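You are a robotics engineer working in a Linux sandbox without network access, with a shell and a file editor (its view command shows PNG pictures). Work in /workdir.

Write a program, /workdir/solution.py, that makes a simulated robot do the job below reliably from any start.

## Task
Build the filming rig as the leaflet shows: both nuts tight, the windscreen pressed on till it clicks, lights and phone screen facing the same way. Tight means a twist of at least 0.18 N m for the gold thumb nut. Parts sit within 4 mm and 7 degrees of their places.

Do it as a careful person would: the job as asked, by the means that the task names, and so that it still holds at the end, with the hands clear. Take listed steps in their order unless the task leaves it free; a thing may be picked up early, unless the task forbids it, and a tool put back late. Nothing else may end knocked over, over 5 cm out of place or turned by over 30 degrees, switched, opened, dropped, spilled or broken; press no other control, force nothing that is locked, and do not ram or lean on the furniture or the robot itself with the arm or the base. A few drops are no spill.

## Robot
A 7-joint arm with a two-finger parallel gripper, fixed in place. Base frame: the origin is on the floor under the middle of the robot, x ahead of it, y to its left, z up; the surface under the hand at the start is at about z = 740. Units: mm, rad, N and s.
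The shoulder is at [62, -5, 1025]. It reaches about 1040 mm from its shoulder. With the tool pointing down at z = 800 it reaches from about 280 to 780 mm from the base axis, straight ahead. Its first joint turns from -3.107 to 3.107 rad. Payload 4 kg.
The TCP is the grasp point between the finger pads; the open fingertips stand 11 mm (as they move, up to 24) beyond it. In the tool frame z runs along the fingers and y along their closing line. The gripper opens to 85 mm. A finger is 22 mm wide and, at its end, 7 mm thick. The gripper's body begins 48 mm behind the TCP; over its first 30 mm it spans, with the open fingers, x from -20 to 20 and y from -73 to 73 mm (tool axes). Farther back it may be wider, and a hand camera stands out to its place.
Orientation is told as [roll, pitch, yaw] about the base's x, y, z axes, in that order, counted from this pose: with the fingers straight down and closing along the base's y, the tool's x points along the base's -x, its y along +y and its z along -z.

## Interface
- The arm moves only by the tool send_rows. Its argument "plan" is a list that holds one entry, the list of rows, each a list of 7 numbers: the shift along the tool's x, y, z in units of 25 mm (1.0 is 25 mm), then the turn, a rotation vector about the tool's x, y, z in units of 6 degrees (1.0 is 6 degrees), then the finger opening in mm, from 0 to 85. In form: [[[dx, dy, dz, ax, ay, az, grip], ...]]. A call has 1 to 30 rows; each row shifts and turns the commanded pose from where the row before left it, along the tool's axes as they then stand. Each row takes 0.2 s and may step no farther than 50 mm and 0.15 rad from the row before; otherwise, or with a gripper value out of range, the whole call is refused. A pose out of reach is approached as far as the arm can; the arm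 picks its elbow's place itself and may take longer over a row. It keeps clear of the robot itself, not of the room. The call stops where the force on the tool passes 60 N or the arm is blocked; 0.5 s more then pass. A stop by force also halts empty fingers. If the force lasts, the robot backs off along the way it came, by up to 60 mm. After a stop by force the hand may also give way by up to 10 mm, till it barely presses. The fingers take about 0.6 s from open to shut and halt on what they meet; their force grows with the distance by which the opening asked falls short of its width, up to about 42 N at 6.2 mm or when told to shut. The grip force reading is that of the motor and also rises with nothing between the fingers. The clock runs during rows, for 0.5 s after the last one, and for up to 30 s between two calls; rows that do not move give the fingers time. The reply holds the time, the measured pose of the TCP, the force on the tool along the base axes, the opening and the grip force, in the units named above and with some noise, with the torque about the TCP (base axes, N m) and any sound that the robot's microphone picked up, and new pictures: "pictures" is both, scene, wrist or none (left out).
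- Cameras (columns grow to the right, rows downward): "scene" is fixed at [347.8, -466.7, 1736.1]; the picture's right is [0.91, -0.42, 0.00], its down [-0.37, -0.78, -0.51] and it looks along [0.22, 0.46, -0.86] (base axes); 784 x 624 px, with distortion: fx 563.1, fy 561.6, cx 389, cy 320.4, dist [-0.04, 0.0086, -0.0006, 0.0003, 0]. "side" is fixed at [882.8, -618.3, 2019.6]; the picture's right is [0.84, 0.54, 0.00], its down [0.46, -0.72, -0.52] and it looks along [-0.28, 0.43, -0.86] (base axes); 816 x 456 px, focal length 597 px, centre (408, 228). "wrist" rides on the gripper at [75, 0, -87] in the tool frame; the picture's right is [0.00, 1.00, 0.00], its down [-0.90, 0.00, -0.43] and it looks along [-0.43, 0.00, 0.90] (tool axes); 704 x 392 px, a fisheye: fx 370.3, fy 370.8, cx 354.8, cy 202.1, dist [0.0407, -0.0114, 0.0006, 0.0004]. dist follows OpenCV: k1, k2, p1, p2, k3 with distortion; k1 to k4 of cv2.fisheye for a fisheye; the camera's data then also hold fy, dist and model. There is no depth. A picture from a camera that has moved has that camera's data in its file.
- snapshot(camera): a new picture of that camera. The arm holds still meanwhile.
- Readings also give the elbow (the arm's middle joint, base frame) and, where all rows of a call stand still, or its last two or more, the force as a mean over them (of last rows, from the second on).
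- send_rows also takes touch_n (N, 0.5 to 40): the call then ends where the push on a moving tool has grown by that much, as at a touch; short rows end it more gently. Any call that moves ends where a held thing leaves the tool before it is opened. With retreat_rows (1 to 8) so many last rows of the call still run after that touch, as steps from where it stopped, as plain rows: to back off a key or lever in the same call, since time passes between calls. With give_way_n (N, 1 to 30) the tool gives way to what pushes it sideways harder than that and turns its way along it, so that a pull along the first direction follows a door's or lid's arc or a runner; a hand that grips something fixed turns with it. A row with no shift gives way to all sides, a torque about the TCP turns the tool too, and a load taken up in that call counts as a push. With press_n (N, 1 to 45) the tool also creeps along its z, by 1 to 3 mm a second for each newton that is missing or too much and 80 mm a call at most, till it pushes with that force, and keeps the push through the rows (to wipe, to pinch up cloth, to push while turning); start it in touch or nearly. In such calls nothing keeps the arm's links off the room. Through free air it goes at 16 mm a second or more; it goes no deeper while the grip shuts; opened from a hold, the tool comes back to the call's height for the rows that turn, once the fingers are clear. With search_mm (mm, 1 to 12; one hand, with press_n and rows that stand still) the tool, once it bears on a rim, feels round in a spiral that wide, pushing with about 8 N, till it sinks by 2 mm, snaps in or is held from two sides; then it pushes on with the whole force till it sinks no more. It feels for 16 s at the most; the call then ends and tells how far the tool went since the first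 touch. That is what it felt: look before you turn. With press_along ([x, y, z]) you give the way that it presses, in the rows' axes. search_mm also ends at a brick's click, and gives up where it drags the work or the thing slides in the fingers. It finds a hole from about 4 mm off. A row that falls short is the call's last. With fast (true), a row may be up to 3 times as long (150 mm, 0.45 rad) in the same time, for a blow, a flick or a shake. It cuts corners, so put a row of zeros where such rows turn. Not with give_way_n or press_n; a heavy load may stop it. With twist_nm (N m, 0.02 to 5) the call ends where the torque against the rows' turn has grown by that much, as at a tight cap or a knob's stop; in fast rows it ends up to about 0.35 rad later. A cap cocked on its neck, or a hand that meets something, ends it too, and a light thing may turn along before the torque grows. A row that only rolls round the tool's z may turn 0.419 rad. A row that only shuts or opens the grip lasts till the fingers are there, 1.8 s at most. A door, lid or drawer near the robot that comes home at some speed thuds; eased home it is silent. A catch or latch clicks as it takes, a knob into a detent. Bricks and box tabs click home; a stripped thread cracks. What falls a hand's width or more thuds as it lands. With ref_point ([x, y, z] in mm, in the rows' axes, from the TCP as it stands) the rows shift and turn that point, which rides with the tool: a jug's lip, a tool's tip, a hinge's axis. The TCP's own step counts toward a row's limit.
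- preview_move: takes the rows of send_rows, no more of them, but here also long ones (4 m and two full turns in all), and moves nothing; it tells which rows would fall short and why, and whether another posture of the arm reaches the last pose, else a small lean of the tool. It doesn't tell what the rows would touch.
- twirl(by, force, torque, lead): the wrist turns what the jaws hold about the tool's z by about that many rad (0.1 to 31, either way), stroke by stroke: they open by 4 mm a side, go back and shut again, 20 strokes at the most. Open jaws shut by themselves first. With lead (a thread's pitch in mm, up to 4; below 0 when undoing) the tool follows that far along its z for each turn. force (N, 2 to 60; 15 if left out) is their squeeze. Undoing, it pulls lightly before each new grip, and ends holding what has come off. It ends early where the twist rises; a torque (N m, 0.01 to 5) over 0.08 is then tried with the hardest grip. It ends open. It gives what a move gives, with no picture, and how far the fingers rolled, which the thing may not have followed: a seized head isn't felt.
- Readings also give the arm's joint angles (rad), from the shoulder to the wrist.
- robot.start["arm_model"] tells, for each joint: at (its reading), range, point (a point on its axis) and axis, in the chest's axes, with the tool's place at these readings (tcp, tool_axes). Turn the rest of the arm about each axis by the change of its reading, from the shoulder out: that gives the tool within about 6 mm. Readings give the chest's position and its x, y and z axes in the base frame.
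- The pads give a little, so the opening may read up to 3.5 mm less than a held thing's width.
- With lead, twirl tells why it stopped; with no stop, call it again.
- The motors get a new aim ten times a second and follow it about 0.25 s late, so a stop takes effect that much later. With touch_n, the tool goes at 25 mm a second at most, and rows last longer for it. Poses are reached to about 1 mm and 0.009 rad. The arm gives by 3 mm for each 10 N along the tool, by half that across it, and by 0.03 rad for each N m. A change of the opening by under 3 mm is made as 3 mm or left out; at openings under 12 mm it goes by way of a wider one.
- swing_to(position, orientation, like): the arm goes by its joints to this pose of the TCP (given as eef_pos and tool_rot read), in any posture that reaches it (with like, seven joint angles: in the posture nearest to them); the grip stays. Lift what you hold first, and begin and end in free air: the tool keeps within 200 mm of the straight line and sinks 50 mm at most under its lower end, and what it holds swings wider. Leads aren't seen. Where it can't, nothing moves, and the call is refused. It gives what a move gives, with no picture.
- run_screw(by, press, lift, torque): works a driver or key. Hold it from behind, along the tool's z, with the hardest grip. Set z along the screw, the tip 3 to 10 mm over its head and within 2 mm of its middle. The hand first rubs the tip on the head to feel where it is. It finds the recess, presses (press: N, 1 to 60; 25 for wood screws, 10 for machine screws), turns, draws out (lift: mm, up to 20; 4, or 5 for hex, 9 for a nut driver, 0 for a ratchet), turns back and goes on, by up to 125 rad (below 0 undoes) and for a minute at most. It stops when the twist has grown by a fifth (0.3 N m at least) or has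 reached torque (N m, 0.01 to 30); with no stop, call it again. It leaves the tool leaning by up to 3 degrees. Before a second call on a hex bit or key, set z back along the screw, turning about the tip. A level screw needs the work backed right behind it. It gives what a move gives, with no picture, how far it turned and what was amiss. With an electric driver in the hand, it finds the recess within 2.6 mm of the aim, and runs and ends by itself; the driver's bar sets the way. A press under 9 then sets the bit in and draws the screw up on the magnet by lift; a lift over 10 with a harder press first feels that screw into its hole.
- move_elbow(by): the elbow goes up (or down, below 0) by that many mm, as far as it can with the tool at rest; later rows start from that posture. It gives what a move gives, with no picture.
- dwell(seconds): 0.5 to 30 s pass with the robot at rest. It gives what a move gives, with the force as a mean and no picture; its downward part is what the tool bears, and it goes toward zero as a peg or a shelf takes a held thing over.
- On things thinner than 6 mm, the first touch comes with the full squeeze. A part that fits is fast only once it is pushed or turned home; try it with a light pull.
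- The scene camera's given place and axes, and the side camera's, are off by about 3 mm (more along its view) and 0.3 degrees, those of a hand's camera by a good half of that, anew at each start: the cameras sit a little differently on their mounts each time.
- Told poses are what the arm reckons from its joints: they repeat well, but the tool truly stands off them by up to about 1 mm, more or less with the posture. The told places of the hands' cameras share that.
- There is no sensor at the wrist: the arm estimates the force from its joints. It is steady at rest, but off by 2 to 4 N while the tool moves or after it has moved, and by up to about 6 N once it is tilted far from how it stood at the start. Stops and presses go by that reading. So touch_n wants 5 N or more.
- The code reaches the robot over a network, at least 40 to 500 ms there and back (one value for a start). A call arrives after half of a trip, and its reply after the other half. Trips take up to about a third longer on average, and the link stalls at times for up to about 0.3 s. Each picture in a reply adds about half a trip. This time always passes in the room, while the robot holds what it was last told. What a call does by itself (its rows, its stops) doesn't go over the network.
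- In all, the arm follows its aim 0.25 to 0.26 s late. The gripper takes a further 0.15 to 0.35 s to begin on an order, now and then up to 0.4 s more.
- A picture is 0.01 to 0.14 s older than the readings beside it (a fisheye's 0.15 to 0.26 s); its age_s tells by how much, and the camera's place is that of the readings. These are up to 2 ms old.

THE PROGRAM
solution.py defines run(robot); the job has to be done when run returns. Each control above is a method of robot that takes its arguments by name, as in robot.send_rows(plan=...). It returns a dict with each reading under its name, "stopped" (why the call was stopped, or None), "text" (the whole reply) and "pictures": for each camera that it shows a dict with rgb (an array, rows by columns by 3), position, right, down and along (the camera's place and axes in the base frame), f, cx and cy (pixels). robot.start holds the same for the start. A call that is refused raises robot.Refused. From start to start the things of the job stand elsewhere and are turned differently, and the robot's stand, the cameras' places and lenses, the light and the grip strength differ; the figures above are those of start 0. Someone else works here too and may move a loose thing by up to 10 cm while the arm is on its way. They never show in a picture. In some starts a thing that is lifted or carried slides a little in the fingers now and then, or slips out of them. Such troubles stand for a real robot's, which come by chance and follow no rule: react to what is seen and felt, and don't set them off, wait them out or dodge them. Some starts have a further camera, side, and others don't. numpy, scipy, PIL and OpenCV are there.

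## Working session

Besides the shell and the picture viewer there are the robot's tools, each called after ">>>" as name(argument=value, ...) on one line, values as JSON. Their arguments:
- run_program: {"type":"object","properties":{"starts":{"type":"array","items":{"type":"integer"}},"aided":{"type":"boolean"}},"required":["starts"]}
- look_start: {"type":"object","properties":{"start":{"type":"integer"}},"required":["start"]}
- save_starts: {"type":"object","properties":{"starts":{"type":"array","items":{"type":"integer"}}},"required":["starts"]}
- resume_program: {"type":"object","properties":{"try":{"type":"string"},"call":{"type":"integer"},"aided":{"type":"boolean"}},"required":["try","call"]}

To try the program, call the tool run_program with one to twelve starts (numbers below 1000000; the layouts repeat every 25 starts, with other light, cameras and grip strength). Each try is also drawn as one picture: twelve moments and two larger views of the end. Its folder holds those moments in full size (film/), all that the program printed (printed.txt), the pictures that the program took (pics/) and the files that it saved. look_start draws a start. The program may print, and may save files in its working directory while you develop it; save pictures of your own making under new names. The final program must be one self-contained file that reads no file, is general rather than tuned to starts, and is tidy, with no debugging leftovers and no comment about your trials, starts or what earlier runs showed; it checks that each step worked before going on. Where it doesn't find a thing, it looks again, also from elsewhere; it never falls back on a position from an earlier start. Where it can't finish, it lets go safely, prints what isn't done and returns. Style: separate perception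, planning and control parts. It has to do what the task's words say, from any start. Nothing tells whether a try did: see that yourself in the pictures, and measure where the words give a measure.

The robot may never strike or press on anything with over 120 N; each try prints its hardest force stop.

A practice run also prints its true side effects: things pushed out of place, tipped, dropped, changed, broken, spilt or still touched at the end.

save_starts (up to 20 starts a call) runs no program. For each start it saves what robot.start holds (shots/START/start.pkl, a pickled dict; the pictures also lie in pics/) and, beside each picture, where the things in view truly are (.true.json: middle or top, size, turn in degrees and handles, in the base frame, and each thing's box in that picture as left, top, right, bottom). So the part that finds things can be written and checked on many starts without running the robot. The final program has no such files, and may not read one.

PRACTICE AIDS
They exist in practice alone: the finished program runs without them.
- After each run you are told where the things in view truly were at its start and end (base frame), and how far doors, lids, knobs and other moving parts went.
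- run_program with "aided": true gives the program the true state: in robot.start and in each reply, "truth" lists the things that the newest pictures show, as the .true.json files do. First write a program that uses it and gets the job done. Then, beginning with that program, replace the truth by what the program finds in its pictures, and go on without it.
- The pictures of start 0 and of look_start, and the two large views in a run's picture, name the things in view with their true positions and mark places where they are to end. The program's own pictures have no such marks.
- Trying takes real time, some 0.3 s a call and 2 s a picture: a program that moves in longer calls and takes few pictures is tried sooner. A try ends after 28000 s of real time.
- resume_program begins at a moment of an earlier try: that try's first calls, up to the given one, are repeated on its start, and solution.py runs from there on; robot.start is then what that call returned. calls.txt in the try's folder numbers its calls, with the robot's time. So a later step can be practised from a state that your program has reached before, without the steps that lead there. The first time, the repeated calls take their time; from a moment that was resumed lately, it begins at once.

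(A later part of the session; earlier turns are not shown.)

```bash
cd /workdir && cat src/00_head.py src/10_geometry.py src/20_parts.py
```

```text
"""Builds the filming rig of the leaflet."""
import contextlib
import copy
import functools
import itertools
import math
from dataclasses import dataclass, field, replace

import cv2
import numpy as np
from scipy.linalg import block_diag
from scipy.spatial.transform import Rotation

# =====================================================================================
# Geometry: poses (4 x 4 matrices, mm) and solid shapes
# =====================================================================================

X, Y, Z = np.eye(3)
DEG = math.pi / 180


def norm(v):
    return np.sqrt((np.asarray(v, float) ** 2).sum(-1))


def unit(v):
    v = np.asarray(v, float)
    return v / np.maximum(norm(v), 1e-12)[..., None]


def turn(rotvec):
    return cv2.Rodrigues(np.asarray(rotvec, float))[0]


def rotvec_of(rot):
    return Rotation.from_matrix(rot).as_rotvec()


def pose(pos=(0, 0, 0), rot=None):
    out = np.eye(4)
    out[:3, 3] = pos
    if rot is not None:
        out[:3, :3] = rot
    return out


def inv(frame):
    return pose(-frame[:3, :3].T @ frame[:3, 3], frame[:3, :3].T)


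def apply(frame, points):
    return np.asarray(points, float) @ frame[:3, :3].T + frame[:3, 3]


def shifted(frame, by):
    return pose(frame[:3, 3] + by, frame[:3, :3])


def turned_about(frame, rotvec, pivot):
    rot = turn(rotvec)
    return pose(pivot - rot @ pivot, rot) @ frame


def swing_between(a, b):
    """The shortest rotation vector that takes direction a to direction b."""
    axis = np.cross(a, b)
    if norm(axis) < 1e-9:
        axis = 1e-12 * np.cross(a, X if abs(a[0]) < 0.9 else Y)
    return axis / norm(axis) * math.atan2(norm(axis), np.dot(a, b))


def angle_between(a, b):
    return math.acos(np.clip((np.trace(a[:3, :3].T @ b[:3, :3]) - 1) / 2, -1, 1))


def tilt_of(frame, axis=Z):
    return math.acos(np.clip(frame[:3, 2] @ axis, -1, 1))


def heading(angle):
    return np.array([math.cos(angle), math.sin(angle), 0.0])


def bearing_of(direction):
    return math.atan2(direction[1], direction[0])


def spread(lo, hi, step):
    """The middles of equal cells, about `step` long, that fill lo..hi."""
    count = max(1, int((hi - lo) / step + 0.687))
    return lo + (np.arange(count) + 0.5) * (hi - lo) / count


def outline(half_x, half_y, corner, step):
    """Points on a rounded rectangle in the xy plane, with their outward normals."""
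    points, normals = [], []
    for quarter in range(4):
        out, along = heading(quarter * math.pi / 2), heading((quarter + 1) * math.pi / 2)
        far, wide = (half_x, half_y) if quarter % 2 == 0 else (half_y, half_x)
        if wide - corner > 0.4:
            for s in spread(corner - wide, wide - corner, step):
                points.append(out * far + along * s)
                normals.append(out)
        if corner > 0.9:
            hub = out * (far - corner) + along * (wide - corner)
            for a in spread(0, math.pi / 2, min(step / corner, 0.6)):
                normals.append(out * math.cos(a) + along * math.sin(a))
                points.append(hub + corner * normals[-1])
    return np.array(points), np.array(normals)


HALF_TURN = np.diag([-1.0, -1.0, 1.0, 1.0])
AXIS_FRAMES = {'z': np.eye(3), 'y': np.array([X, -Z, Y]).T, 'x': np.array([Y, Z, X]).T}
SLABS = np.array([X, Y, Z, unit(X + Y), unit(X - Y)])


class Solids:
    """A set of prisms with rounded rectangular sections."""

    def __init__(self, centre=(), rot=(), half=(), corner=()):
        self.centre = np.asarray(centre, float).reshape(-1, 3)
        self.rot = np.asarray(rot, float).reshape(-1, 3, 3)
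        self.half = np.asarray(half, float).reshape(-1, 3)
        self.corner = np.asarray(corner, float).reshape(-1)

    def __len__(self):
        return len(self.corner)

    def __getitem__(self, which):
        return Solids(self.centre[which], self.rot[which], self.half[which], self.corner[which])

    @staticmethod
    def union(sets):
        sets = [Solids(), *sets]
        return Solids(*(np.concatenate([getattr(s, k) for s in sets]) for k in ('centre', 'rot', 'half', 'corner')))

    def moved(self, frame):
        return Solids(apply(frame, self.centre), frame[:3, :3] @ self.rot, self.half, self.corner)

    def local(self, points):
        flat = points @ self.rot.transpose(1, 0, 2).reshape(3, -1)
        return flat.reshape(len(points), len(self), 3) - np.einsum('mi,mij->mj', self.centre, self.rot)

    def distances(self, points):
        """Signed distance of each point (rows) from each prism (columns)."""
        q = np.abs(self.local(points)) - self.half
        a, b = q[..., 0] + self.corner, q[..., 1] + self.corner
        flat = np.hypot(np.maximum(a, 0), np.maximum(b, 0)) + np.minimum(np.maximum(a, b), 0) - self.corner
        return np.hypot(np.maximum(flat, 0), np.maximum(q[..., 2], 0)) + np.minimum(np.maximum(flat, q[..., 2]), 0)

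    def near(self, point, radius):
        return self[self.distances(np.asarray(point, float)[None])[0] < radius]

    def crossed(self, eye, points):
        """Whether the line from the eye to each point (rows) passes through each prism (columns)."""
        diagonal = (self.half[:, 0] + self.half[:, 1] - 2 * self.corner) / math.sqrt(2) + self.corner
        limit = np.column_stack([self.half, diagonal, diagonal]).astype(np.float32)
        start = (self.local(eye[None]) @ SLABS.T).astype(np.float32)
        way = (self.local(points) @ SLABS.T).astype(np.float32) - start
        way[np.abs(way) < 1e-6] = 1e-6
        middle, reach = -start / way, limit / np.abs(way)
        return np.maximum((middle - reach).max(2), 0) < np.minimum((middle + reach).min(2), 1)


class Shape:
    """A rigid thing: prisms for collisions and shadowing, and the lines that a camera sees on it."""

    def __init__(self, step, colour='any'):
        self.step, self.colour = step, colour
        self.solids = Solids()
        self.colours = []
        self.lines = np.zeros((0, 12))     # point, two face normals, bevel, weight, prism
        self.barrels = np.zeros((0, 9))    # point on the axis, axis, radius, weight, prism

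    def prism(self, centre, size, axis='z', corner=0.0, bevel=0.0, colour=None, weight=1.0, rot=None):
        """Adds a prism; `size` is along the shape's axes, or those of `rot`; `bevel` may differ for its two ends."""
        half = np.abs(AXIS_FRAMES[axis].T @ np.asarray(size, float)) / 2
        frame = pose(centre, AXIS_FRAMES[axis] if rot is None else rot @ AXIS_FRAMES[axis])
        index = len(self.solids)
        self.solids = Solids.union([self.solids, Solids(centre, frame[:3, :3], half, corner)])
        self.colours.append(colour or self.colour)
        if not weight:
            return self
        points, normals = outline(half[0], half[1], corner, self.step)
        bevels = np.broadcast_to(bevel, 2)
        for side, end_bevel in zip((-1, 1), bevels):
            self._lines(frame, points + side * half[2] * Z, normals, side * Z, end_bevel, weight, index)
        along = spread(bevels[0] - half[2], half[2] - bevels[1], self.step)[:, None] * Z
        if corner >= half[:2].max() - 1e-6:
            self._barrels(frame, along, corner, weight, index)
        else:
            for sx, sy in itertools.product((1, -1), repeat=2):
                self._lines(frame, along + half * (sx, sy, 0), sx * X, sy * Y, max(corner, *bevels), weight, index)
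        return self

    def box(self, xs, ys, zs, **style):
        """A prism between the given limits; a single number stands for a width about zero."""
        spans = np.array([(-s / 2, s / 2) if np.isscalar(s) else s for s in (xs, ys, zs)], float)
        return self.prism(spans.mean(1), np.abs(spans[:, 1] - spans[:, 0]), **style)

    def rod(self, diameter, zs, x=0.0, y=0.0, **style):
        size = (diameter, diameter, zs[1] - zs[0])
        return self.prism((x, y, (zs[0] + zs[1]) / 2), size, corner=diameter / 2, **style)

    def mouth(self, centre, width, corner=0.0, facing=Z, depth=None, bevel=0.0, weight=1.0):
        """The rim of a hole in a face."""
        points, normals = outline(width / 2, (depth or width) / 2, corner, min(self.step, width / 4))
        self._lines(pose(centre, turn(swing_between(Z, facing))), points, -normals, Z, bevel, weight, -1)
        return self

    def hoop(self, centre, outer, inner, thickness, bevel, colour):
        """A ring about the y axis."""
        frame, middle = pose(centre, AXIS_FRAMES['y']), (outer + inner) / 4
        for a in spread(0, 2 * math.pi, math.pi / 8):
            rot = turn(a * Y)
            size = ((outer - inner) / 2 - 3, thickness - 1, 0.42 * middle)
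            self.prism(centre + rot @ X * (middle - 0.3), size, corner=2, colour=colour, weight=0, rot=rot)
        for (radius, out), side in itertools.product(((outer / 2, 1), (inner / 2, -1)), (1, -1)):
            points, normals = outline(radius, radius, radius, self.step)
            self._lines(frame, points + side * thickness / 2 * Z, out * normals, side * Z, bevel, 1, -1)
        self._barrels(frame, spread(bevel - thickness / 2, thickness / 2 - bevel, self.step)[:, None] * Z, outer / 2, 1, -1)
        return self

    def _lines(self, frame, points, first, second, bevel, weight, index):
        normals = [np.broadcast_to(n @ frame[:3, :3].T, points.shape) for n in (first, second)]
        rest = np.tile((bevel, weight, index), (len(points), 1))
        self.lines = np.vstack([self.lines, np.hstack([apply(frame, points), *normals, rest])])

    def _barrels(self, frame, points, radius, weight, index):
        rest = np.tile((*frame[:3, 2], radius, weight, index), (len(points), 1))
        self.barrels = np.vstack([self.barrels, np.hstack([apply(frame, points), rest])])

    def all_contours(self, eye):
        """Each line sample as seen from the eye: point, direction, outward normal, weight (0: averted), prism."""
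        point, first, second = self.lines[:, 0:3], self.lines[:, 3:6], self.lines[:, 6:9]
        bevel, weight, prism = self.lines[:, 9:].T
        hub = point - bevel[:, None] * (first + second)
        sight = unit(eye - point)
        a, b = (sight * first).sum(1), (sight * second).sum(1)
        crease = (a > 0) & (b > 0)
        out = unit(np.where(crease[:, None], first + second, first * np.abs(b)[:, None] + second * np.abs(a)[:, None]))
        weight = weight * ((a > 0) | (b > 0)) * np.where(crease, np.clip(1 - bevel / 2.5, 0, 1), 1)
        axis, radius = self.barrels[:, 3:6], self.barrels[:, 6:7]
        sight = eye - self.barrels[:, :3]
        sight = sight - (sight * axis).sum(1)[:, None] * axis
        lean = np.minimum(radius / np.maximum(norm(sight), 1e-6)[:, None], 1)
        across = np.cross(axis, unit(sight)) * np.sqrt(1 - lean ** 2)
        flanks = [unit(sight) * lean + side * across for side in (1, -1)]
        flank_weight = self.barrels[:, 7] * (lean[:, 0] < 0.6)
        return (np.vstack([hub + bevel[:, None] * out] + [self.barrels[:, :3] + radius * f for f in flanks]),
                np.vstack([np.cross(first, second), axis, axis]), np.vstack([out] + flanks),
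                np.concatenate([weight, flank_weight, flank_weight]),
                np.concatenate([prism, self.barrels[:, 8], self.barrels[:, 8]]).astype(int))

    def contours(self, eye):
        """The line samples that the eye sees: points, directions, outward normals, weights and their numbers."""
        point, along, out, weight, prism = self.all_contours(eye)
        keep = np.flatnonzero(weight > 0)
        hit = self.solids.crossed(eye, point[keep] + 0.35 * out[keep])
        keep = keep[~(hit & (np.arange(len(self.solids)) != prism[keep, None])).any(1)]
        return point[keep], along[keep], out[keep], weight[keep], keep

    def skin(self, step):
        """Points all over the outer surface, with normals and the prism that each lies on."""
        found = []
        for i, (centre, rot, half, corner) in enumerate(
                zip(self.solids.centre, self.solids.rot, self.solids.half, self.solids.corner)):
            rim, normals = outline(half[0], half[1], corner, step)
            levels = np.linspace(-half[2], half[2], 2 + int(2 * half[2] / step))
            lid = np.array([(x, y, 0) for x in spread(-half[0], half[0], step) for y in spread(-half[1], half[1], step)])
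            lid = lid[norm(np.maximum(np.abs(lid[:, :2]) - half[:2] + corner, 0)) <= corner]
            patches = [(rim + z * Z, normals) for z in levels]
            patches += [(lid + s * half[2] * Z, np.tile(s * Z, (len(lid), 1))) for s in (1, -1)]
            found += [np.column_stack([p @ rot.T + centre, n @ rot.T, np.full(len(p), i)]) for p, n in patches]
        found = np.vstack(found)
        found = found[self.solids.distances(found[:, :3] + 0.3 * found[:, 3:6]).min(1) > 0]
        return found[:, :3], found[:, 3:6], found[:, 6].astype(int)


# =====================================================================================
# What is known beforehand: the hand, the parts and the leaflet's plan
# =====================================================================================

TABLE_Z = 740.0
SHOULDER = np.array([60.0, 0.0, 1025.0])
CAMERA_MOUNT = pose((75, 0, -87), turn(-0.4446 * Y) @ turn(math.pi / 2 * Z))
WIDEST = 85.0
PIXEL_MIDDLE = 0.5


def tip_reach(opening):
    """How far the fingertips stand beyond the TCP."""
    return math.sqrt(54.02 ** 2 - (opening / 2 - 6.82) ** 2) - 29.46


def finger_shape(opening):
    shape, tip, inner = Shape(3), tip_reach(opening), opening / 2
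    for side in (1, -1):
        shape.box(22, (side * inner, side * (inner + 1.4)), (tip - 37.3, tip), weight=0.3)
        shape.box(22, (side * (inner + 1.4), side * (inner + 7)), (tip - 37.3, tip))
        shape.box(16, (side * (inner + 7.1), side * (inner + 14)), (tip - 45, tip - 7), weight=0)
        shape.box(40, (side * (inner + 2), side * (inner + 19)), (tip - 58, tip - 38), weight=0)
        shape.box(28, (side * (inner + 17), side * (inner + 33)), (tip - 58, tip - 41), axis='x', corner=6, weight=0)
        for width, near, far in ((28, (inner + 25.5, tip - 50), (59, -65 - 0.26 * opening)),
                                 (40, (inner + 8, tip - 45), (13, -75))):
            near, far = (np.array([0, side * y, z]) for y, z in (near, far))
            shape.prism((near + far) / 2, (width, 15, norm(far - near) + 8), weight=0,
                        rot=turn(swing_between(Z, unit(near - far))))
    return shape.box(40, 136, (-95, -58), weight=0)


def wrist_shape():
    """The hand behind the fingers, with its camera."""
    shape = Shape(20).box(42, 88, (-95, -48), weight=0).rod(80, (-170, -95), weight=0).rod(100, (-350, -170), weight=0)
    shape.box((66, 100), 34, (-116, -81), weight=0).box((30, 70), 34, (-122, -92), weight=0)
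    return shape.box((30, 82), 92, (-162, -132), weight=0).box((-58, -30), 36, (-122, -78), weight=0)


@dataclass
class Hold:
    """A way to take a part: the fingers close along `axis` (None: any way across z) on the spot."""
    axis: np.ndarray
    width: float
    spot: tuple
    depths: tuple          # how far the fingertips may go beyond the spot, best first
    cost: float = 0.0


@dataclass(eq=False)
class Kind:
    """A sort of thing. Its frame has z up and the front toward -y when it sits in the rig."""
    name: str
    shape: Shape
    turns: int = 1                                   # it looks the same so many times in a turn about z; 0: round
    downs: tuple = (-Z,)                             # its directions that may point down when it lies on the table
    holds: tuple = ()
    faces: dict = field(default_factory=dict)        # colours of the front (-1) and back (1), if they differ

    def __post_init__(self):
        corners = self.shape.skin(25)[0]
        self.middle, self.size = (corners.max(0) + corners.min(0)) / 2, np.ptp(corners, axis=0)
        self.radius = norm(corners - self.middle).max()
        self.skin, self.normals, prisms = self.shape.skin(max(4.0, self.radius / 14))
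        self.paint = np.array([self.shape.colours[i] for i in prisms], dtype='U12')
        for side, colour in self.faces.items():
            self.paint[self.normals[:, 1] * side > 0.95] = colour

    @property
    def stands(self):
        """Whether the first of its ways to rest on the table is about upright."""
        return bool(unit(self.downs[0])[2] < -0.8)

    def alike(self, frame):
        """All poses that cannot be told from this one."""
        count = self.turns or 12
        return [frame @ pose(rot=turn(2 * math.pi * i / count * Z)) for i in range(count)]

    def resting(self, down, place=(0, 0), yaw=0.0):
        """Its pose when it lies on the table with its middle over the place."""
        rot = turn(yaw * Z) @ turn(swing_between(unit(down), -Z))
        x, y, _ = rot @ self.middle
        return pose((place[0] - x, place[1] - y, TABLE_Z - (self.skin @ rot[2]).min()), rot)


@dataclass(eq=False)
class Thing:
    kind: Kind
    frame: np.ndarray
    seat: object = None    # set once it is part of the rig
    failed: tuple = ()     # tool poses, in its frame, of grasps that did not work

    @property
    def middle(self):
        return apply(self.frame, self.kind.middle)

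    @property
    def solids(self):
        return self.kind.shape.solids.moved(self.frame)


def pegged(colour, neck_top):
    shape = Shape(3, colour).box(12, 12, (-15, 1), bevel=1).box(20, 20, (0, 3.7), bevel=0.5)
    return shape.rod(12, (3.7, neck_top))


def base_shape():
    shape = Shape(5, 'grey').box(200, 110, (2, PLATE_TOP), corner=20, bevel=1)
    for side in (1, -1):
        shape.rod(20, (PLATE_TOP, POST_TOP), x=side * POST_X, bevel=0.5, colour='copper', weight=2)
        shape.rod(8, (POST_TOP, STUD_TOP - 3), x=side * POST_X).rod(6, (STUD_TOP - 3, STUD_TOP), x=side * POST_X)
        shape.box((side * 45.6, side * 48.6), 53.4, (PLATE_TOP, BAY_TOP))
        for flank in (1, -1):
            shape.box((side * 16, side * 48.6), (flank * 23.7, flank * 26.7), (PLATE_TOP, BAY_TOP))
    return shape


def bar_shape():
    shape = Shape(6, 'pink').box(390, 30, (0, BAR_TOP), corner=8.4, bevel=0.5)
    for x in (0, 118, -118, 178, -178):
        shape.mouth((x, 0, BAR_TOP), 12.1)
    for x in (POST_X, -POST_X):
        shape.mouth((x, 0, BAR_TOP), 8.4, 4.2)
    return shape


def cradle_shape():
    shape = pegged('blue', 18).box(77, 18, (18, 22), bevel=0.3)
    for side in (1, -1):
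        shape.box((side * 34.5, side * 38.5), 18, (18, 52), bevel=0.3)
        for flank in (1, -1):
            shape.box((side * 22.5, side * 38.5), (flank * 4.9, flank * 9), (18, 48), weight=0.5)
            shape.box((side * 22.5, side * 38.5), (flank * 7.4, flank * 9), (48, 52), weight=0.7)
    return shape


def fill_light_shape():
    shape = pegged('grey', 16).box(62, (-4.3, 8.8), (16, 66), bevel=1).box(62, (-11.6, -4.3), (16, 20), bevel=0.3)
    for side in (1, -1):
        shape.box((side * 22.5, side * 31), (-11.6, -8.8), (16, 60))
        shape.box((side * 27.5, side * 31), (-11.6, -4.3), (16, 60), weight=0.5)
    return shape.mouth((0, -4.4, 42), 51, 0, -Y, depth=39)


def mount_shape():
    shape = pegged('red', 11.6).rod(32, (11.6, 46), bevel=0.3).mouth((0, 0, 46), 26.5, 13.25)
    shape.box(10, (-32.5, -14), (12, 19.5), bevel=0.3).box(15, (-47.5, -32.5), (12, 27.7), bevel=0.3)
    return shape.mouth((0, -40, 27.7), 6.4)


def pop_shield_shape():
    shape = Shape(3, 'dark').box(6, 6, (-14, 1), bevel=0.5).box(12, 12, (0, 2.5), bevel=0.3).rod(5.3, (2.5, 50))
    shape.prism((0, 0, 76), (54, 6, 54), 'y', 27, 1)
    for side in (1, -1):
        shape.mouth((0, 3 * side, 76), 45.8, 22.9, side * Y, weight=0.4)
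    return shape


def peg_block_shape():
    shape = Shape(6, 'wood').box(310, 60, (0, 22), corner=5, bevel=0.5)
    for x in (-50, 8, 70):
        shape.mouth((x, 0, 22), 12.4)
    return shape


def leaflet_shape():
    lean = turn(-35 * DEG * X)
    shape = Shape(12).box(420, (-96, -95), (0, 1)).box(416, (-90, 96), (0, 1), weight=0)
    for side in (1, -1):
        shape.prism((side * 209.5, -37.5, 82), (1, 1, 200), rot=lean)
    shape.prism((0, 0, 133.5), (416, 1, 320), rot=lean, weight=0)
    return shape.prism((0, -75.5, 27.6), (414, 3, 58), rot=lean, colour='paper', weight=0)


PLATE_TOP, BAY_TOP, POST_X, POST_TOP, STUD_TOP, BAR_TOP = 14.0, 22.0, 70.0, 66.0, 91.0, 16.0

TABLE = Kind('table', Shape(25, 'grey').box(1200, 800, (0, 0.2)), 2)
LEAFLET = Kind('leaflet', leaflet_shape())
PEG_BLOCK = Kind('peg block', peg_block_shape())
SLOTTED_BLOCK = Kind('slotted block', Shape(5, 'wood').box(162, 52, (0, 24), bevel=0.5), 2)
BASE = Kind('base', base_shape(), 2)
BATTERY = Kind('battery', Shape(4, 'white').box(90, 46, (0, 24), corner=4.5, bevel=4), 2, (-Z, Y),
               (Hold(Y, 46, (0, 0, 13), (7, 3, 0)), Hold(Z, 24, (0, 0, 12), (10, 4), 3)))
BAR = Kind('bar', bar_shape(), 2, (-Z,), (Hold(Y, 30, (0, 0, 8), (6, 4, 2, 0)),))
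NUT = Kind('thumb nut', Shape(2.5, 'gold').rod(28, (0, 15), bevel=1.5).mouth((0, 0, 0), 9, 4.5, -Z), 0, (-Z, Z, X),
           (Hold(None, 28, (0, 0, 8), (5.5, 3.5)),))
RING_LIGHT = Kind('ring light', pegged('dark', 17).hoop(81 * Z, 130, 86, 18.4, 4.3, 'grey'), 1, (Y, -Y),
                  (Hold(Y, 18.4, (0, 0, 135), (14,)), Hold(X, 22, (54, 0, 81), (8, 3, -1), 3),
                   Hold(X, 22, (-54, 0, 81), (8, 3, -1), 3)), {-1: 'white', 1: 'dark'})
CRADLE = Kind('phone cradle', cradle_shape(), 2, (-Z, Y + 0.02 * Z, Z, X, X - Z),
              (Hold(X, 77, (0, 0, 37), (12, 6, 2, -1)), Hold(Y, 18, (30, 0, 38), (10, 4), 2),
               Hold(Y, 18, (-30, 0, 38), (10, 4), 2)))
FILL_LIGHT = Kind('fill light', fill_light_shape(), 1, (-Z, -Y, Y + 0.02 * Z, X, -X, Z),
                  (Hold(X, 62, (0, 0, 54), (5, 2, -1)), Hold(X, 62, (0, 0, 42), (8, 2, -1)),
                   Hold(Y, 13.1, (0, 2.25, 50), (10, 4), 1), Hold(Y, 20.4, (26, -1.4, 48), (12,), 1.5),
                   Hold(Y, 20.4, (-26, -1.4, 48), (12,), 1.5)))
MOUNT = Kind('microphone mount', mount_shape(), 1, ((0, -0.53, -0.85), (1, -0.2, 0), (-1, -0.2, 0), Z, -Z),
             (Hold(X, 32, (0, 0, 32), (12, 7, 2)), Hold(Y, 32, (0, 0, 38), (8, 4, 0), 2)))
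FILTER = Kind('light filter', Shape(3, 'yellow').box(54, 3, (0, 45), axis='y', corner=1)
              .box(23.5, 3, (38, 68), axis='y', corner=5), 2, (Y,),
              (Hold(Y, 3, (0, 0, 59), (8, 5, 2)), Hold(X, 23.5, (0, 0, 58), (6, 0, -4, -7), 4)))
MICROPHONE = Kind('microphone', Shape(3, 'any').rod(21.6, (0, 72)).rod(21.6, (72, 102), bevel=3.5, colour='dusk'), 0,
                  (-Z, X), (Hold(None, 21.6, (0, 0, 85), (12, 6, 1)),))
PHONE = Kind('phone', Shape(4, 'purple').box(68, 9, (0, 136), axis='y', corner=9, bevel=2)
             .mouth((0, -4.5, 68), 62.4, 6, -Y, depth=127), 1, (Y, -Y),
             (Hold(X, 68, (0, 0, 116), (14,)), Hold(Y, 9, (0, 0, 118), (14,), 0.5),
              Hold(X, 68, (0, 0, 80), (2, -1, -4), 3)), {-1: 'not purple'})
POP_SHIELD = Kind('pop shield', pop_shield_shape(), 2, (Y + 0.03 * Z,),
                  (Hold(Y, 6, (0, 0, 88), (12, 6)), Hold(X, 54, (0, 0, 76), (8, 1, -2, -5.5), 3)))
WINDSCREEN = Kind('windscreen', Shape(3, 'orange').rod(40, (0, 40), bevel=(0.5, 9.5)).mouth((0, 0, 0), 22, 11, -Z),
                  0, (-Z, Z, X), (Hold(None, 40, (0, 0, 24), (12, 8, 3)),))

# Where the blocks keep parts: the part, the block, and the place in the block's frame.
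STORES = [(kind, PEG_BLOCK, (x, 0, 22)) for kind in (RING_LIGHT, POP_SHIELD) for x in (135, -135)]
STORES += [(kind, SLOTTED_BLOCK, (side * x, 0, 6))
           for kind, x in ((PHONE, 61), (FILTER, -9), (MICROPHONE, -55)) for side in (1, -1)]


@dataclass(eq=False)
class Seat:
    """Where the leaflet puts a part, in its host's frame. Within one panel of the leaflet the order is free."""
    panel: int
    kind: Kind
    host: Kind
    place: tuple
    entry: float    # how deep the part enters
    push: float     # N that it may be pushed home with, without tipping the rig


MIC_FOOT, WINDSCREEN_FOOT = 16.0, 78.0
SEATS = [
    Seat(2, BATTERY, BASE, (0, 0, PLATE_TOP), BAY_TOP - PLATE_TOP, 35),
    Seat(3, BAR, BASE, (0, 0, POST_TOP), STUD_TOP - POST_TOP, 20),
    Seat(4, NUT, BAR, (POST_X, 0, BAR_TOP), STUD_TOP - POST_TOP - BAR_TOP, 0),
    Seat(4, NUT, BAR, (-POST_X, 0, BAR_TOP), STUD_TOP - POST_TOP - BAR_TOP, 0),
    Seat(5, MOUNT, BAR, (118, 0, BAR_TOP), 15, 30),
    Seat(5, FILL_LIGHT, BAR, (178, 0, BAR_TOP), 15, 20),
    Seat(5, CRADLE, BAR, (0, 0, BAR_TOP), 15, 30),
    Seat(5, RING_LIGHT, BAR, (-178, 0, BAR_TOP), 15, 20),
    Seat(6, MICROPHONE, MOUNT, (0, 0, MIC_FOOT), 46 - MIC_FOOT, 30),
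    Seat(6, PHONE, CRADLE, (0, 0, 22), 30, 25),
    Seat(6, FILTER, FILL_LIGHT, (0, -6.4, 20), 46, 22),
    Seat(7, POP_SHIELD, MOUNT, (0, -40, 27.7), 14, 20),
    Seat(7, WINDSCREEN, MICROPHONE, (0, 0, WINDSCREEN_FOOT), 102 - WINDSCREEN_FOOT, 42),
]
```

```bash
cd /workdir && cat src/30_camera.py src/40_finding.py
```

```text
# =====================================================================================
# Perception: pictures, and fitting the shapes' lines to their edges
# =====================================================================================

# Hue and its leeway in degrees, range of saturation, range of brightness against the table's.
COLOURS = {
    'pink': (330, 32, (0.08, 0.9), (0, 9)), 'blue': (215, 22, (0.3, 2), (0, 9)), 'red': (2, 15, (0.4, 2), (0, 9)),
    'yellow': (52, 16, (0.3, 2), (0, 9)), 'orange': (26, 17, (0.5, 2), (0, 9)), 'purple': (268, 25, (0.2, 2), (0.3, 9)),
    'wood': (33, 16, (0.13, 0.9), (0, 9)), 'copper': (15, 25, (0.12, 2), (0, 9)), 'gold': (46, 18, (0.13, 2), (0, 9)),
    'white': (0, 999, (-1, 0.2), (0.9, 9)), 'paper': (0, 999, (-1, 0.3), (0.9, 9)), 'grey': (0, 999, (-1, 0.25), (-1, 9)),
    'dark': (0, 999, (-1, 2), (-1, 0.65)), 'dusk': (0, 999, (-1, 0.35), (-1, 0.9)),
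    'any': (0, 999, (-1, 2), (-1, 9)),
}


def camera_frame(picture):
    u, _, vt = np.linalg.svd(np.array([picture[k] for k in ('right', 'down', 'along')], float).T)
    return pose(picture['position'], u @ vt)


class View:
    """One picture with its camera; a picture of the hand camera also knows where the hand stood."""

    def __init__(self, picture, tool=None, opening=None, load=None):
        self.rgb = np.ascontiguousarray(picture['rgb'], np.uint8)
        self.told = camera_frame(picture)
        self.frame = self.told
        self.focal = np.array([picture['f'], picture.get('fy', picture['f'])], float)
        self.middle = np.array([picture['cx'], picture['cy']], float) - PIXEL_MIDDLE
        self.dist = np.array(picture.get('dist', np.zeros(5)), float)
        self.fisheye = picture.get('model') == 'fisheye'
        self.size = np.array(self.rgb.shape[1::-1])
        self.tool, self.opening, self.load = tool, opening, load or Solids()
        self.cache = {}

    @property
    def eye(self):
        return self.frame[:3, 3]

    def correct(self, mount_error):
        self.frame = self.told @ mount_error
        self.cache.pop('hand', None)

    def from_hand(self, squash=1.0):
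        """The same picture with the tool frame as its world, in which the load is narrower by this factor."""
        view = copy.copy(self)
        view.frame, view.tool = inv(self.tool) @ self.frame, np.eye(4)
        view.cache = {'hand': view.silhouette(finger_shape(self.opening).solids, 1)}
        view.focal = self.focal * (squash, 1)
        return view

    def project(self, points):
        q = (np.asarray(points, float) - self.eye) @ self.frame[:3, :3]
        k = self.dist
        if self.fisheye:
            radius = np.maximum(np.hypot(q[..., 0], q[..., 1]), 1e-9)
            angle = np.minimum(np.arctan2(radius, q[..., 2]), 1.5)
            s = angle ** 2
            flat = q[..., :2] * (angle * (1 + s * (k[0] + s * (k[1] + s * (k[2] + s * k[3])))) / radius)[..., None]
        else:
            flat = np.clip(q[..., :2] / np.maximum(q[..., 2:], 1e-3), -2, 2)
            x, y = flat[..., 0], flat[..., 1]
            s = x * x + y * y
            gain = 1 + s * (k[0] + s * (k[1] + s * k[4]))
            flat = np.stack([x * gain + 2 * k[2] * x * y + k[3] * (s + 2 * x * x),
                             y * gain + k[2] * (s + 2 * y * y) + 2 * k[3] * x * y], -1)
        return flat * self.focal + self.middle

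    def rays(self, pixels):
        flat = ((np.asarray(pixels, float) - self.middle) / self.focal).reshape(-1, 1, 2)
        undistort = cv2.fisheye.undistortPoints if self.fisheye else cv2.undistortPoints
        flat = undistort(flat, np.eye(3), self.dist).reshape(-1, 2)
        return unit(np.column_stack([flat, np.ones(len(flat))])) @ self.frame[:3, :3].T

    def on_level(self, pixels, z):
        rays = self.rays(pixels)
        return self.eye + rays * ((z - self.eye[2]) / np.minimum(rays[:, 2:], -1e-3))

    def inside(self, pixels, border=3):
        return ((pixels >= border) & (pixels <= self.size - 1 - border)).all(-1)

    def flow(self, points):
        """The points' pixels, and the pixels' derivatives (n x 2 x 3) by the points."""
        pixels = self.project(points[:, None] + np.vstack([np.zeros(3), 0.01 * np.eye(3)]))
        return pixels[:, 0], (pixels[:, 1:] - pixels[:, :1]).transpose(0, 2, 1) / 0.01

    def open_at(self, pixels):
        """Which pixels are in the picture and not covered by the hand."""
        return self.inside(pixels) & (lookup(self.hand_mask(), pixels) == 0)

    def shows(self, points, others=None):
        """Which points are in the picture and hidden neither by the hand nor by the other solids."""
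        seen = self.open_at(self.project(points))
        if others is not None and len(others) and seen.any():
            seen[seen] = ~others.crossed(self.eye, points[seen]).any(1)
        return seen

    def silhouette(self, solids, grow=0):
        mask = np.zeros(self.rgb.shape[:2], np.uint8)
        signs = np.array(list(itertools.product((-1, 0, 1), repeat=3)))
        for centre, rot, half, corner in zip(solids.centre, solids.rot, solids.half, solids.corner):
            cut = 0.6 * corner
            points = np.vstack([signs * (half - cut * X), signs * (half - cut * Y)]) @ rot.T + centre
            points = points[(points - self.eye) @ self.frame[:3, 2] > 5]
            if len(points) > 2:
                cv2.fillConvexPoly(mask, cv2.convexHull(np.rint(self.project(points)).astype(np.int32)), 1)
        return cv2.dilate(mask, disc(grow)) if grow else mask

    def hand_mask(self):
        if 'hand' not in self.cache:
            self.cache['hand'] = (self.silhouette(finger_shape(self.opening).solids.moved(self.tool), 5)
                                  | self.silhouette(self.load.moved(self.tool), 4))
        return self.cache['hand']

    def tones(self):
        """Lightness and two colour differences, lightly smoothed."""
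        if 'tones' not in self.cache:
            r, g, b = cv2.GaussianBlur(self.rgb.astype(np.float32), (0, 0), 0.6).transpose(2, 0, 1)
            self.cache['tones'] = np.dstack([(r + 2 * g + b) / 4, 0.6 * (r - g), 0.6 * ((r + g) / 2 - b)])
        return self.cache['tones']

    def likeness(self, colour):
        """How much each pixel looks like the colour (0..1), with the grey table as the reference."""
        if colour.startswith('not '):
            return 1 - self.likeness(colour[4:])
        if 'hsv' not in self.cache:
            rgb = cv2.GaussianBlur(self.rgb.astype(np.float32), (0, 0), 0.8) + 4
            some = rgb[::4, ::4][self.hand_mask()[::4, ::4] == 0]
            plain = some[(np.ptp(some, axis=1) < 0.2 * some.max(1)) & (some.max(1) > 50)]
            grey = np.median(plain, axis=0) if len(plain) > 200 else np.full(3, 150, np.float32)
            self.cache['hsv'] = cv2.cvtColor(rgb / grey, cv2.COLOR_RGB2HSV)
            self.cache['glare'] = np.clip((np.median(rgb, axis=2) - 235) / 25, 0, 0.6)
        if colour not in self.cache:
            hue, saturation, value = self.cache['hsv'].transpose(2, 0, 1)
            middle, width, (pale, rich), (dim, bright) = COLOURS[colour]
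            terms = [(width - np.abs((hue - middle + 180) % 360 - 180)) / 8, (saturation - pale) / 0.08,
                     (rich - saturation) / 0.08, (value - dim) / 0.25, (bright - value) / 0.25]
            floor = self.cache['glare'] if bright > 1 else 0
            self.cache[colour] = np.clip(np.minimum.reduce(terms) + 0.5, floor, 1).astype(np.float16)
        return self.cache[colour]

    def ridges(self):
        """How clearly each pixel lies on a sharp edge (0..1), across the columns and across the rows."""
        layers = []
        for dx, dy in ((1, 0), (0, 1)):
            power = (cv2.Sobel(self.tones(), -1, dx, dy) ** 2).sum(2) / 64
            near, wide = (np.ones((1 + n * dy, 1 + n * dx), np.uint8) for n in (2, 6))
            layers.append((power - cv2.erode(power, wide)) / (cv2.dilate(power, near) + 6))
        return np.dstack(layers)

    def edges_across(self, pixels, normals, reach):
        """Strength of the edges on a line through each pixel; gives the offsets and a row of strengths each."""
        offsets = np.arange(-reach - 1.5, reach + 1.6, 0.5)
        along = normals[:, ::-1] * (1, -1)
        grid = (pixels[:, None, None] + normals[:, None, None] * offsets[:, None]
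                + along[:, None, None] * np.array([-2.0, -1, 0, 1, 2])[:, None, None]).astype(np.float32)
        tones = cv2.remap(self.tones(), grid.reshape(len(pixels), -1, 2), None, cv2.INTER_LINEAR,
                          borderMode=cv2.BORDER_REPLICATE).reshape(len(pixels), 5, -1, 3).mean(1)
        return offsets[2:-2], norm(tones[:, 4:] + tones[:, 3:-1] - tones[:, 1:-3] - tones[:, :-4]) / 3


def disc(radius):
    return cv2.getStructuringElement(cv2.MORPH_ELLIPSE, (2 * radius + 1, 2 * radius + 1))


def lookup(image, pixels):
    index = np.rint(pixels).astype(int)
    return image[np.clip(index[..., 1], 0, image.shape[0] - 1), np.clip(index[..., 0], 0, image.shape[1] - 1)]


@dataclass
class Matches:
    """Line samples of a shape, paired with the picture's edges."""
    points: np.ndarray     # in the base frame
    slope: np.ndarray      # pixels across the line for each mm that the point moves
    gap: np.ndarray        # pixels from the line to the edge
    weight: np.ndarray     # of the line
    trust: np.ndarray      # 0..1, of the edge
    number: np.ndarray


def match_edges(view, shape, frame, reach, others=None, own_hand=False):
    """Looks up to `reach` pixels to both sides of each visible line for its edge."""
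    points, along, _, weight, number = shape.contours(apply(inv(frame), view.eye))
    points, along = apply(frame, points), along @ frame[:3, :3].T
    keep = view.inside(view.project(points)) if own_hand else view.shows(points, others)
    keep &= norm(np.cross(unit(points - view.eye), along)) > 0.25
    if keep.sum() < 4:
        return None
    points, along, weight, number = points[keep], along[keep], weight[keep], number[keep]
    pixels, flow = view.flow(points)
    run = np.einsum('nij,nj->ni', flow, along)
    normals = unit(run[:, ::-1] * (-1, 1))
    offsets, strength = view.edges_across(pixels, normals, reach)
    before, here, after = strength[:, :-2], strength[:, 1:-1], strength[:, 2:]
    trust = np.clip((here - 1.5) / 4, 0, 1) * (here >= before) * (here > after)
    best = (trust * here ** 0.3 * np.exp(-1.5 * (offsets[1:-1] / reach) ** 2)).argmax(1)
    rows = np.arange(len(best))
    before, here, after = before[rows, best], here[rows, best], after[rows, best]
    gap = offsets[1:-1][best] + np.clip(0.25 * (after - before) / np.maximum(2 * here - before - after, 1e-6), -0.5, 0.5)
    weight = weight * np.minimum(norm(run) * shape.step / 4, 1)
    return Matches(points, np.einsum('ni,nij->nj', normals, flow), gap, weight, trust[rows, best], number)


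def twist_columns(matches, pivot):
    return np.hstack([matches.slope, np.cross(matches.points - pivot, matches.slope)])


def twisted(frame, twist, pivot):
    return shifted(turned_about(frame, twist[3:], pivot), twist[:3])


def robust_step(columns, gap, weight, scale, stiffness, strain):
    """Least squares that discounts outliers, with springs (stiffness) that are already strained."""
    step = np.zeros(columns.shape[1])
    for softness in (2, 1.4, 1, 1):
        w = weight / (1 + ((gap - columns @ step) / (scale * softness)) ** 2) ** 2
        normal = columns.T @ (columns * w[:, None]) + stiffness
        step = np.linalg.solve(normal, columns.T @ (w * gap) - stiffness @ strain)
    return step, normal


def springs(shift, angle, rot=np.eye(3)):
    """Stiffness for a pose that may be off by these mm and radians along the axes of rot."""
    out = np.zeros((6, 6))
    out[:3, :3] = rot @ np.diag(np.broadcast_to(shift, 3) ** -2.0) @ rot.T
    out[3:, 3:] = rot @ np.diag(np.broadcast_to(angle, 3) ** -2.0) @ rot.T
    return out


@dataclass
class Fit:
    frame: np.ndarray
    score: float = 0.0      # share of the visible lines that lie on edges
    amount: float = 0.0     # how much line was visible
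    normal: np.ndarray = None
    colour: float = 0.0     # share of the visible surface that has its colour


def rating(fit):
    return fit.score * fit.colour * fit.amount / (fit.amount + 6)


def fit_pose(shape, frame, views, stiffness, reaches=(6, 4, 2.5, 2), others=None, anchor=None, middle=None):
    """Moves a shape until its lines lie on the edges of the views; springs tie its middle to the anchor pose."""
    middle = shape.solids.centre.mean(0) if middle is None else middle
    anchor = frame if anchor is None else anchor
    fit = Fit(frame)
    for reach in reaches:
        found = [m for m in (match_edges(v, shape, frame, reach, others) for v in views) if m]
        if not found:
            return Fit(frame)
        pivot = apply(frame, middle)
        columns = np.vstack([twist_columns(m, pivot) for m in found])
        gap, weight, trust = (np.concatenate([getattr(m, k) for m in found]) for k in ('gap', 'weight', 'trust'))
        strain = np.concatenate([pivot - apply(anchor, middle), rotvec_of(frame[:3, :3] @ anchor[:3, :3].T)])
        step, normal = robust_step(columns, gap, weight * trust, 0.4 * reach, stiffness, strain)
        frame = twisted(frame, step, pivot)
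        hits = trust * np.exp(-0.5 * ((gap - columns @ step) / 0.8) ** 2)
        fit = Fit(frame, (weight * hits).sum() / weight.sum(), weight.sum(), normal)
    return fit



# =====================================================================================
# Perception: finding things
# =====================================================================================

LYING = springs((30, 30, 0.4), (0.002, 0.002, 0.5))
LOOSE = springs(15, 0.3)
STORED = springs((3, 3, 0.6), (0.02, 0.02, 0.04))


class Field:
    """Views laid over one another on level planes: edges and colours add up in the plane where they truly lie."""

    def __init__(self, views, low, high, cell, known):
        self.views, self.low, self.cell = views, np.asarray(low[:2], float), cell
        self.shape = tuple(4 * np.ceil((high[:2] - self.low) / (4 * cell)).astype(int))
        self.usable, self.tones, self.levels = [], [], {}
        for view in views:
            usable = 1 - np.maximum(view.hand_mask(), view.silhouette(known, 1))
            self.usable.append(np.pad(usable[3:-3, 3:-3], 3))
            blur = 0.4 * cell * view.focal[0] / (view.eye[2] - TABLE_Z)
            self.tones.append(cv2.GaussianBlur(view.tones(), (0, 0), blur))

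    def places(self, cells):
        return self.low + (np.asarray(cells) + 0.5) * self.cell

    def average(self, z, images, convert=lambda image: image):
        blocks = np.stack(np.meshgrid(*(np.arange(1.5, n, 4) for n in self.shape), indexing='ij'), -1)
        points = np.dstack([self.places(blocks), np.full(blocks.shape[:2], z)])
        total, count = 0, 0.25
        for view, usable, image in zip(self.views, self.usable, images):
            steep = (view.eye[2] - z) / norm(points - view.eye)
            grid = cv2.resize(np.dstack([view.project(points), steep]).astype(np.float32), self.shape[::-1])
            pixels = np.ascontiguousarray(grid[..., :2])
            weight = cv2.remap(usable, pixels, None, cv2.INTER_NEAREST) * np.maximum(grid[..., 2], 0)
            flat = cv2.remap(image, pixels, None, cv2.INTER_LINEAR, borderMode=cv2.BORDER_REPLICATE)
            total, count = total + weight * convert(flat), count + weight
        return total / count

    def edges(self, z):
        if z not in self.levels:
            sharp = self.average(z, self.tones, edge_directions)
            soft = cv2.GaussianBlur(np.dstack([sharp.real, sharp.imag]).astype(np.float32), (3, 3), 0.7)
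            self.levels[z] = soft.view(np.complex64).ravel()
        return self.levels[z]

    def colour(self, name, z):
        return self.average(z, [view.likeness(name).astype(np.float32) for view in self.views])


def edge_directions(tones):
    """Edges as complex numbers: the angle is twice that of the gradient, the size nears 1 for a clear edge."""
    gradient = (cv2.Sobel(tones, -1, 0, 1) + 1j * cv2.Sobel(tones, -1, 1, 0)) / 8
    doubled = gradient[..., 0] ** 2 + gradient[..., 1] ** 2 + gradient[..., 2] ** 2
    return doubled / (np.abs(doubled) + 9)


def level_lines(kind, frame, count=90):
    """Samples of the nearly level lines that a thing shows from above: points, directions and weights."""
    eyes = [(TABLE_Z + 450) * Z + 200 * heading(a) for a in spread(0, 2 * math.pi, 1.3)]
    seen = [kind.shape.contours(apply(inv(frame), eye)) for eye in eyes]
    points, along, weight = (np.concatenate([s[i] for s in seen]) for i in (0, 1, 3))
    along = along @ frame[:3, :3].T
    weight = weight * (np.abs(along[:, 2]) < 0.85)
    bearing = np.rint(np.arctan2(along[:, 1], along[:, 0]) / (math.pi / 4)).astype(int) % 4
    weight /= np.sqrt(np.bincount(bearing, weight)[bearing] + 1)
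    chosen = np.random.default_rng(0).choice(len(points), count, p=weight / weight.sum())
    return apply(frame, points[chosen]), along[chosen]


def top_patch(kind, frame):
    """The main colour that a thing shows from above, and samples of where it has it."""
    top = kind.normals @ frame[2, :3] > 0.5
    names, counts = np.unique(kind.paint[top], return_counts=True)
    colour = names[(counts * (names != 'any')).argmax()]
    skin = apply(frame, kind.skin[top & (kind.paint == colour)])
    return colour, skin[np.random.default_rng(0).integers(len(skin), size=30)]


def lying_guesses(kind, down, plane, allowed, count):
    """The poses in which the thing's lines and colour, with this side down, agree best with the field."""
    frame = kind.resting(down)
    points, along = level_lines(kind, frame)
    levels = TABLE_Z + 2.5 * plane.cell * np.rint((points[:, 2] - TABLE_Z) / (2.5 * plane.cell))
    colour, patch = top_patch(kind, frame)
    tint = plane.colour(colour, patch[:, 2].mean())
    radius = int(norm(np.vstack([points, patch])[:, :2]).max() / plane.cell) + 2
    cells = np.mgrid[radius:plane.shape[0] - radius, radius:plane.shape[1] - radius].reshape(2, -1).T
    cells = cells[cells.sum(1) % 2 == 0]
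    busy = np.abs(plane.edges(np.sort(levels)[len(levels) // 2])).reshape(plane.shape)
    for sign, reach in ((tint, radius // 2), (busy, radius)):
        cells = cells[cv2.dilate(sign, np.ones((2 * reach + 1,) * 2, np.uint8))[tuple(cells.T)] > 0.2]
    cells = cells[allowed(plane.places(cells))]
    if not len(cells):
        return []
    flat = cells @ (plane.shape[1], 1)
    span = 2 * math.pi / (kind.turns or 1e3) if abs(unit(down)[2]) > 0.99 else 2 * math.pi
    yaws = spread(0, span, min(0.2, 1.7 / radius))
    scores = np.zeros((len(yaws), len(cells)), np.float32)
    for score, yaw in zip(scores, yaws):
        rot = turn(yaw * Z)[:2, :2]
        lines, spots = (np.rint(p[:, :2] @ rot.T / plane.cell).astype(int) @ (plane.shape[1], 1) for p in (points, patch))
        wanted = (-np.exp(-2j * (np.arctan2(along[:, 1], along[:, 0]) + yaw))).astype(np.complex64)
        for z in np.unique(levels):
            score += (wanted[levels == z] @ plane.edges(z).take(lines[levels == z, None] + flat)).real
        score *= tint.take(spots[:, None] + flat).mean(0) / len(points)
    guesses = []
    for _ in range(count):
        row, column = np.unravel_index(scores.argmax(), scores.shape)
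        guesses.append((scores[row, column], kind.resting(down, plane.places(cells[column]), yaws[row])))
        apart = np.abs((yaws - yaws[row] + span / 2) % span - span / 2)
        scores[np.ix_(apart < 0.5, norm(cells - cells[column]) < max(4, 0.15 * radius))] = -1
    return guesses


def colour_agreement(kind, frame, views, others):
    """How well the visible surface has its colours (0..1); each colour counts about alike."""
    found = {}
    pick = np.random.default_rng(0).permutation(len(kind.skin))[:500]
    skin, normals, paint = kind.skin[pick], kind.normals[pick], kind.paint[pick]
    for view in views:
        eye = apply(inv(frame), view.eye)
        seen = (unit(eye - skin) * normals).sum(1) > 0.25
        seen[seen] = view.shows(apply(frame, skin[seen]), others)
        if seen.any():
            seen[seen] = ~kind.shape.solids.crossed(eye, skin[seen] + 1.5 * normals[seen]).any(1)
        for colour in np.unique(paint[seen]):
            pixels = view.project(apply(frame, skin[seen & (paint == colour)]))
            found.setdefault(colour, []).extend(lookup(view.likeness(colour), pixels).astype(float))
    weights = [math.sqrt(len(values)) for values in found.values()]
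    return float(np.average([np.mean(v) for v in found.values()], weights=weights)) if found else 0.0


def best_views(kind, frame, views, others, count):
    points = apply(frame, kind.skin[::max(1, len(kind.skin) // 25)])
    worth = [view.shows(points, others).mean() / norm(points.mean(0) - view.eye) for view in views]
    return [views[i] for i in np.argsort(worth)[::-1][:count] if worth[i] > 0]


def examine(kind, frame, views, others, stiffness, reaches=(6, 4, 2.5, 2), anchor=None, middle=None):
    """Fits a thing from a guessed pose on, and rates the result by its edges and colours."""
    others = others.near(apply(frame, kind.middle), kind.radius + 150)
    views = best_views(kind, frame, views, others, 8 if kind.radius > 250 else 4)
    fit = fit_pose(kind.shape, frame, views, stiffness, reaches, others, anchor, middle)
    fit.colour = colour_agreement(kind, fit.frame, views, others)
    return fit


def polished(kind, fit, views, others, stiffness, nudge=4.0):
    """A line may have caught the edge beside its own: tries again from poses close by."""
    middle = apply(fit.frame, kind.middle)
    starts = [shifted(fit.frame, nudge * way) for way in (X, Y, -X, -Y)]
    starts += [turned_about(fit.frame, side * 1.5 * nudge / kind.radius * Z, middle) for side in (1, -1)]
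    return max([fit] + [examine(kind, s, views, others, stiffness, (5, 4, 3, 2), fit.frame) for s in starts], key=rating)


def clashes(kind, frame, others):
    return len(others) > 0 and others.distances(apply(frame, kind.skin[::3])).min() < -4


def search(kind, plane, others, allowed, leaning=False):
    """The best fit of a thing that lies, or leans, somewhere in the field."""
    downs = kind.downs
    if leaning:
        downs = [turn(swing_between(-Z, unit(d))) @ (0.3 * way - Z) for d in downs for way in (X, Y, -X, -Y)]
    guesses = [lying_guesses(kind, down, plane, allowed, 10) for down in downs]
    ranked = sorted(((score * 0.95 ** rank, frame) for some in guesses for rank, (score, frame) in enumerate(some)),
                    key=lambda guess: -guess[0])
    fits, stiffness = [], LOOSE if leaning else LYING
    for score, frame in ranked[:30 if leaning else 14]:
        if score > 0.35 * ranked[0][0]:
            reach = 2 * plane.cell * max(v.focal[0] / norm(v.eye - frame[:3, 3]) for v in plane.views)
            fit = examine(kind, frame, plane.views, others, stiffness, (max(reach, 5), max(reach / 2, 4), 3, 2, 2))
            if not clashes(kind, fit.frame, others):
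                fits.append(fit)
    return polished(kind, max(fits, key=rating), plane.views, others, stiffness) if fits else Fit(np.eye(4))


def search_stores(kind, blocks, views, others):
    """The best fit of a part among the places where the blocks keep it."""
    yaws = np.arange(4 // (kind.turns or 4)) * math.pi / 2
    frames = [blocks[block] @ pose(place, turn(yaw * Z))
              for stored, block, place in STORES if stored is kind and block in blocks for yaw in yaws]
    return max((examine(kind, frame, views, others, STORED) for frame in frames), key=rating, default=Fit(np.eye(4)))


def calibrate(views, things=()):
    """How the hand camera truly sits against its told place: the finger pads must be where the hand has them,
    and the things (which are refitted) must be at the same place in all views."""
    ties = [springs(2.0, 0.005)] + [springs((30, 30, 0.7), (0.0005, 0.0005, 0.5))] * len(things)
    strain = np.zeros((len(ties), 6))
    for reach in (4, 3, 2, 2) if things else (9, 6, 4, 3, 2):
        found = []
        for view in views:
            error = inv(view.told) @ view.frame
            strain[0] = *error[:3, 3], *rotvec_of(error[:3, :3])
            seen = [match_edges(view, finger_shape(view.opening), view.tool, reach, own_hand=True)]
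            seen += [match_edges(view, thing.kind.shape, thing.frame, reach) for thing in things]
            for index, m in enumerate(seen):
                if m:
                    columns = np.zeros((len(m.gap), len(ties), 6))
                    columns[:, 0] = -(twist_columns(m, view.eye).reshape(-1, 3) @ view.frame[:3, :3]).reshape(-1, 6)
                    if index:
                        columns[:, index] = twist_columns(m, things[index - 1].frame[:3, 3])
                    found.append((columns.reshape(len(m.gap), -1), m.gap, m.weight * m.trust * (1 if index else 0.2)))
        step = robust_step(*map(np.concatenate, zip(*found)), 0.4 * reach, block_diag(*ties), strain.ravel())[0]
        strain += step.reshape(-1, 6)
        for thing, twist in zip(things, step.reshape(-1, 6)[1:]):
            thing.frame = twisted(thing.frame, twist, thing.frame[:3, 3])
        for view in views:
            view.correct(pose(strain[0, :3], turn(strain[0, 3:])))
    return pose(strain[0, :3], turn(strain[0, 3:]))
```

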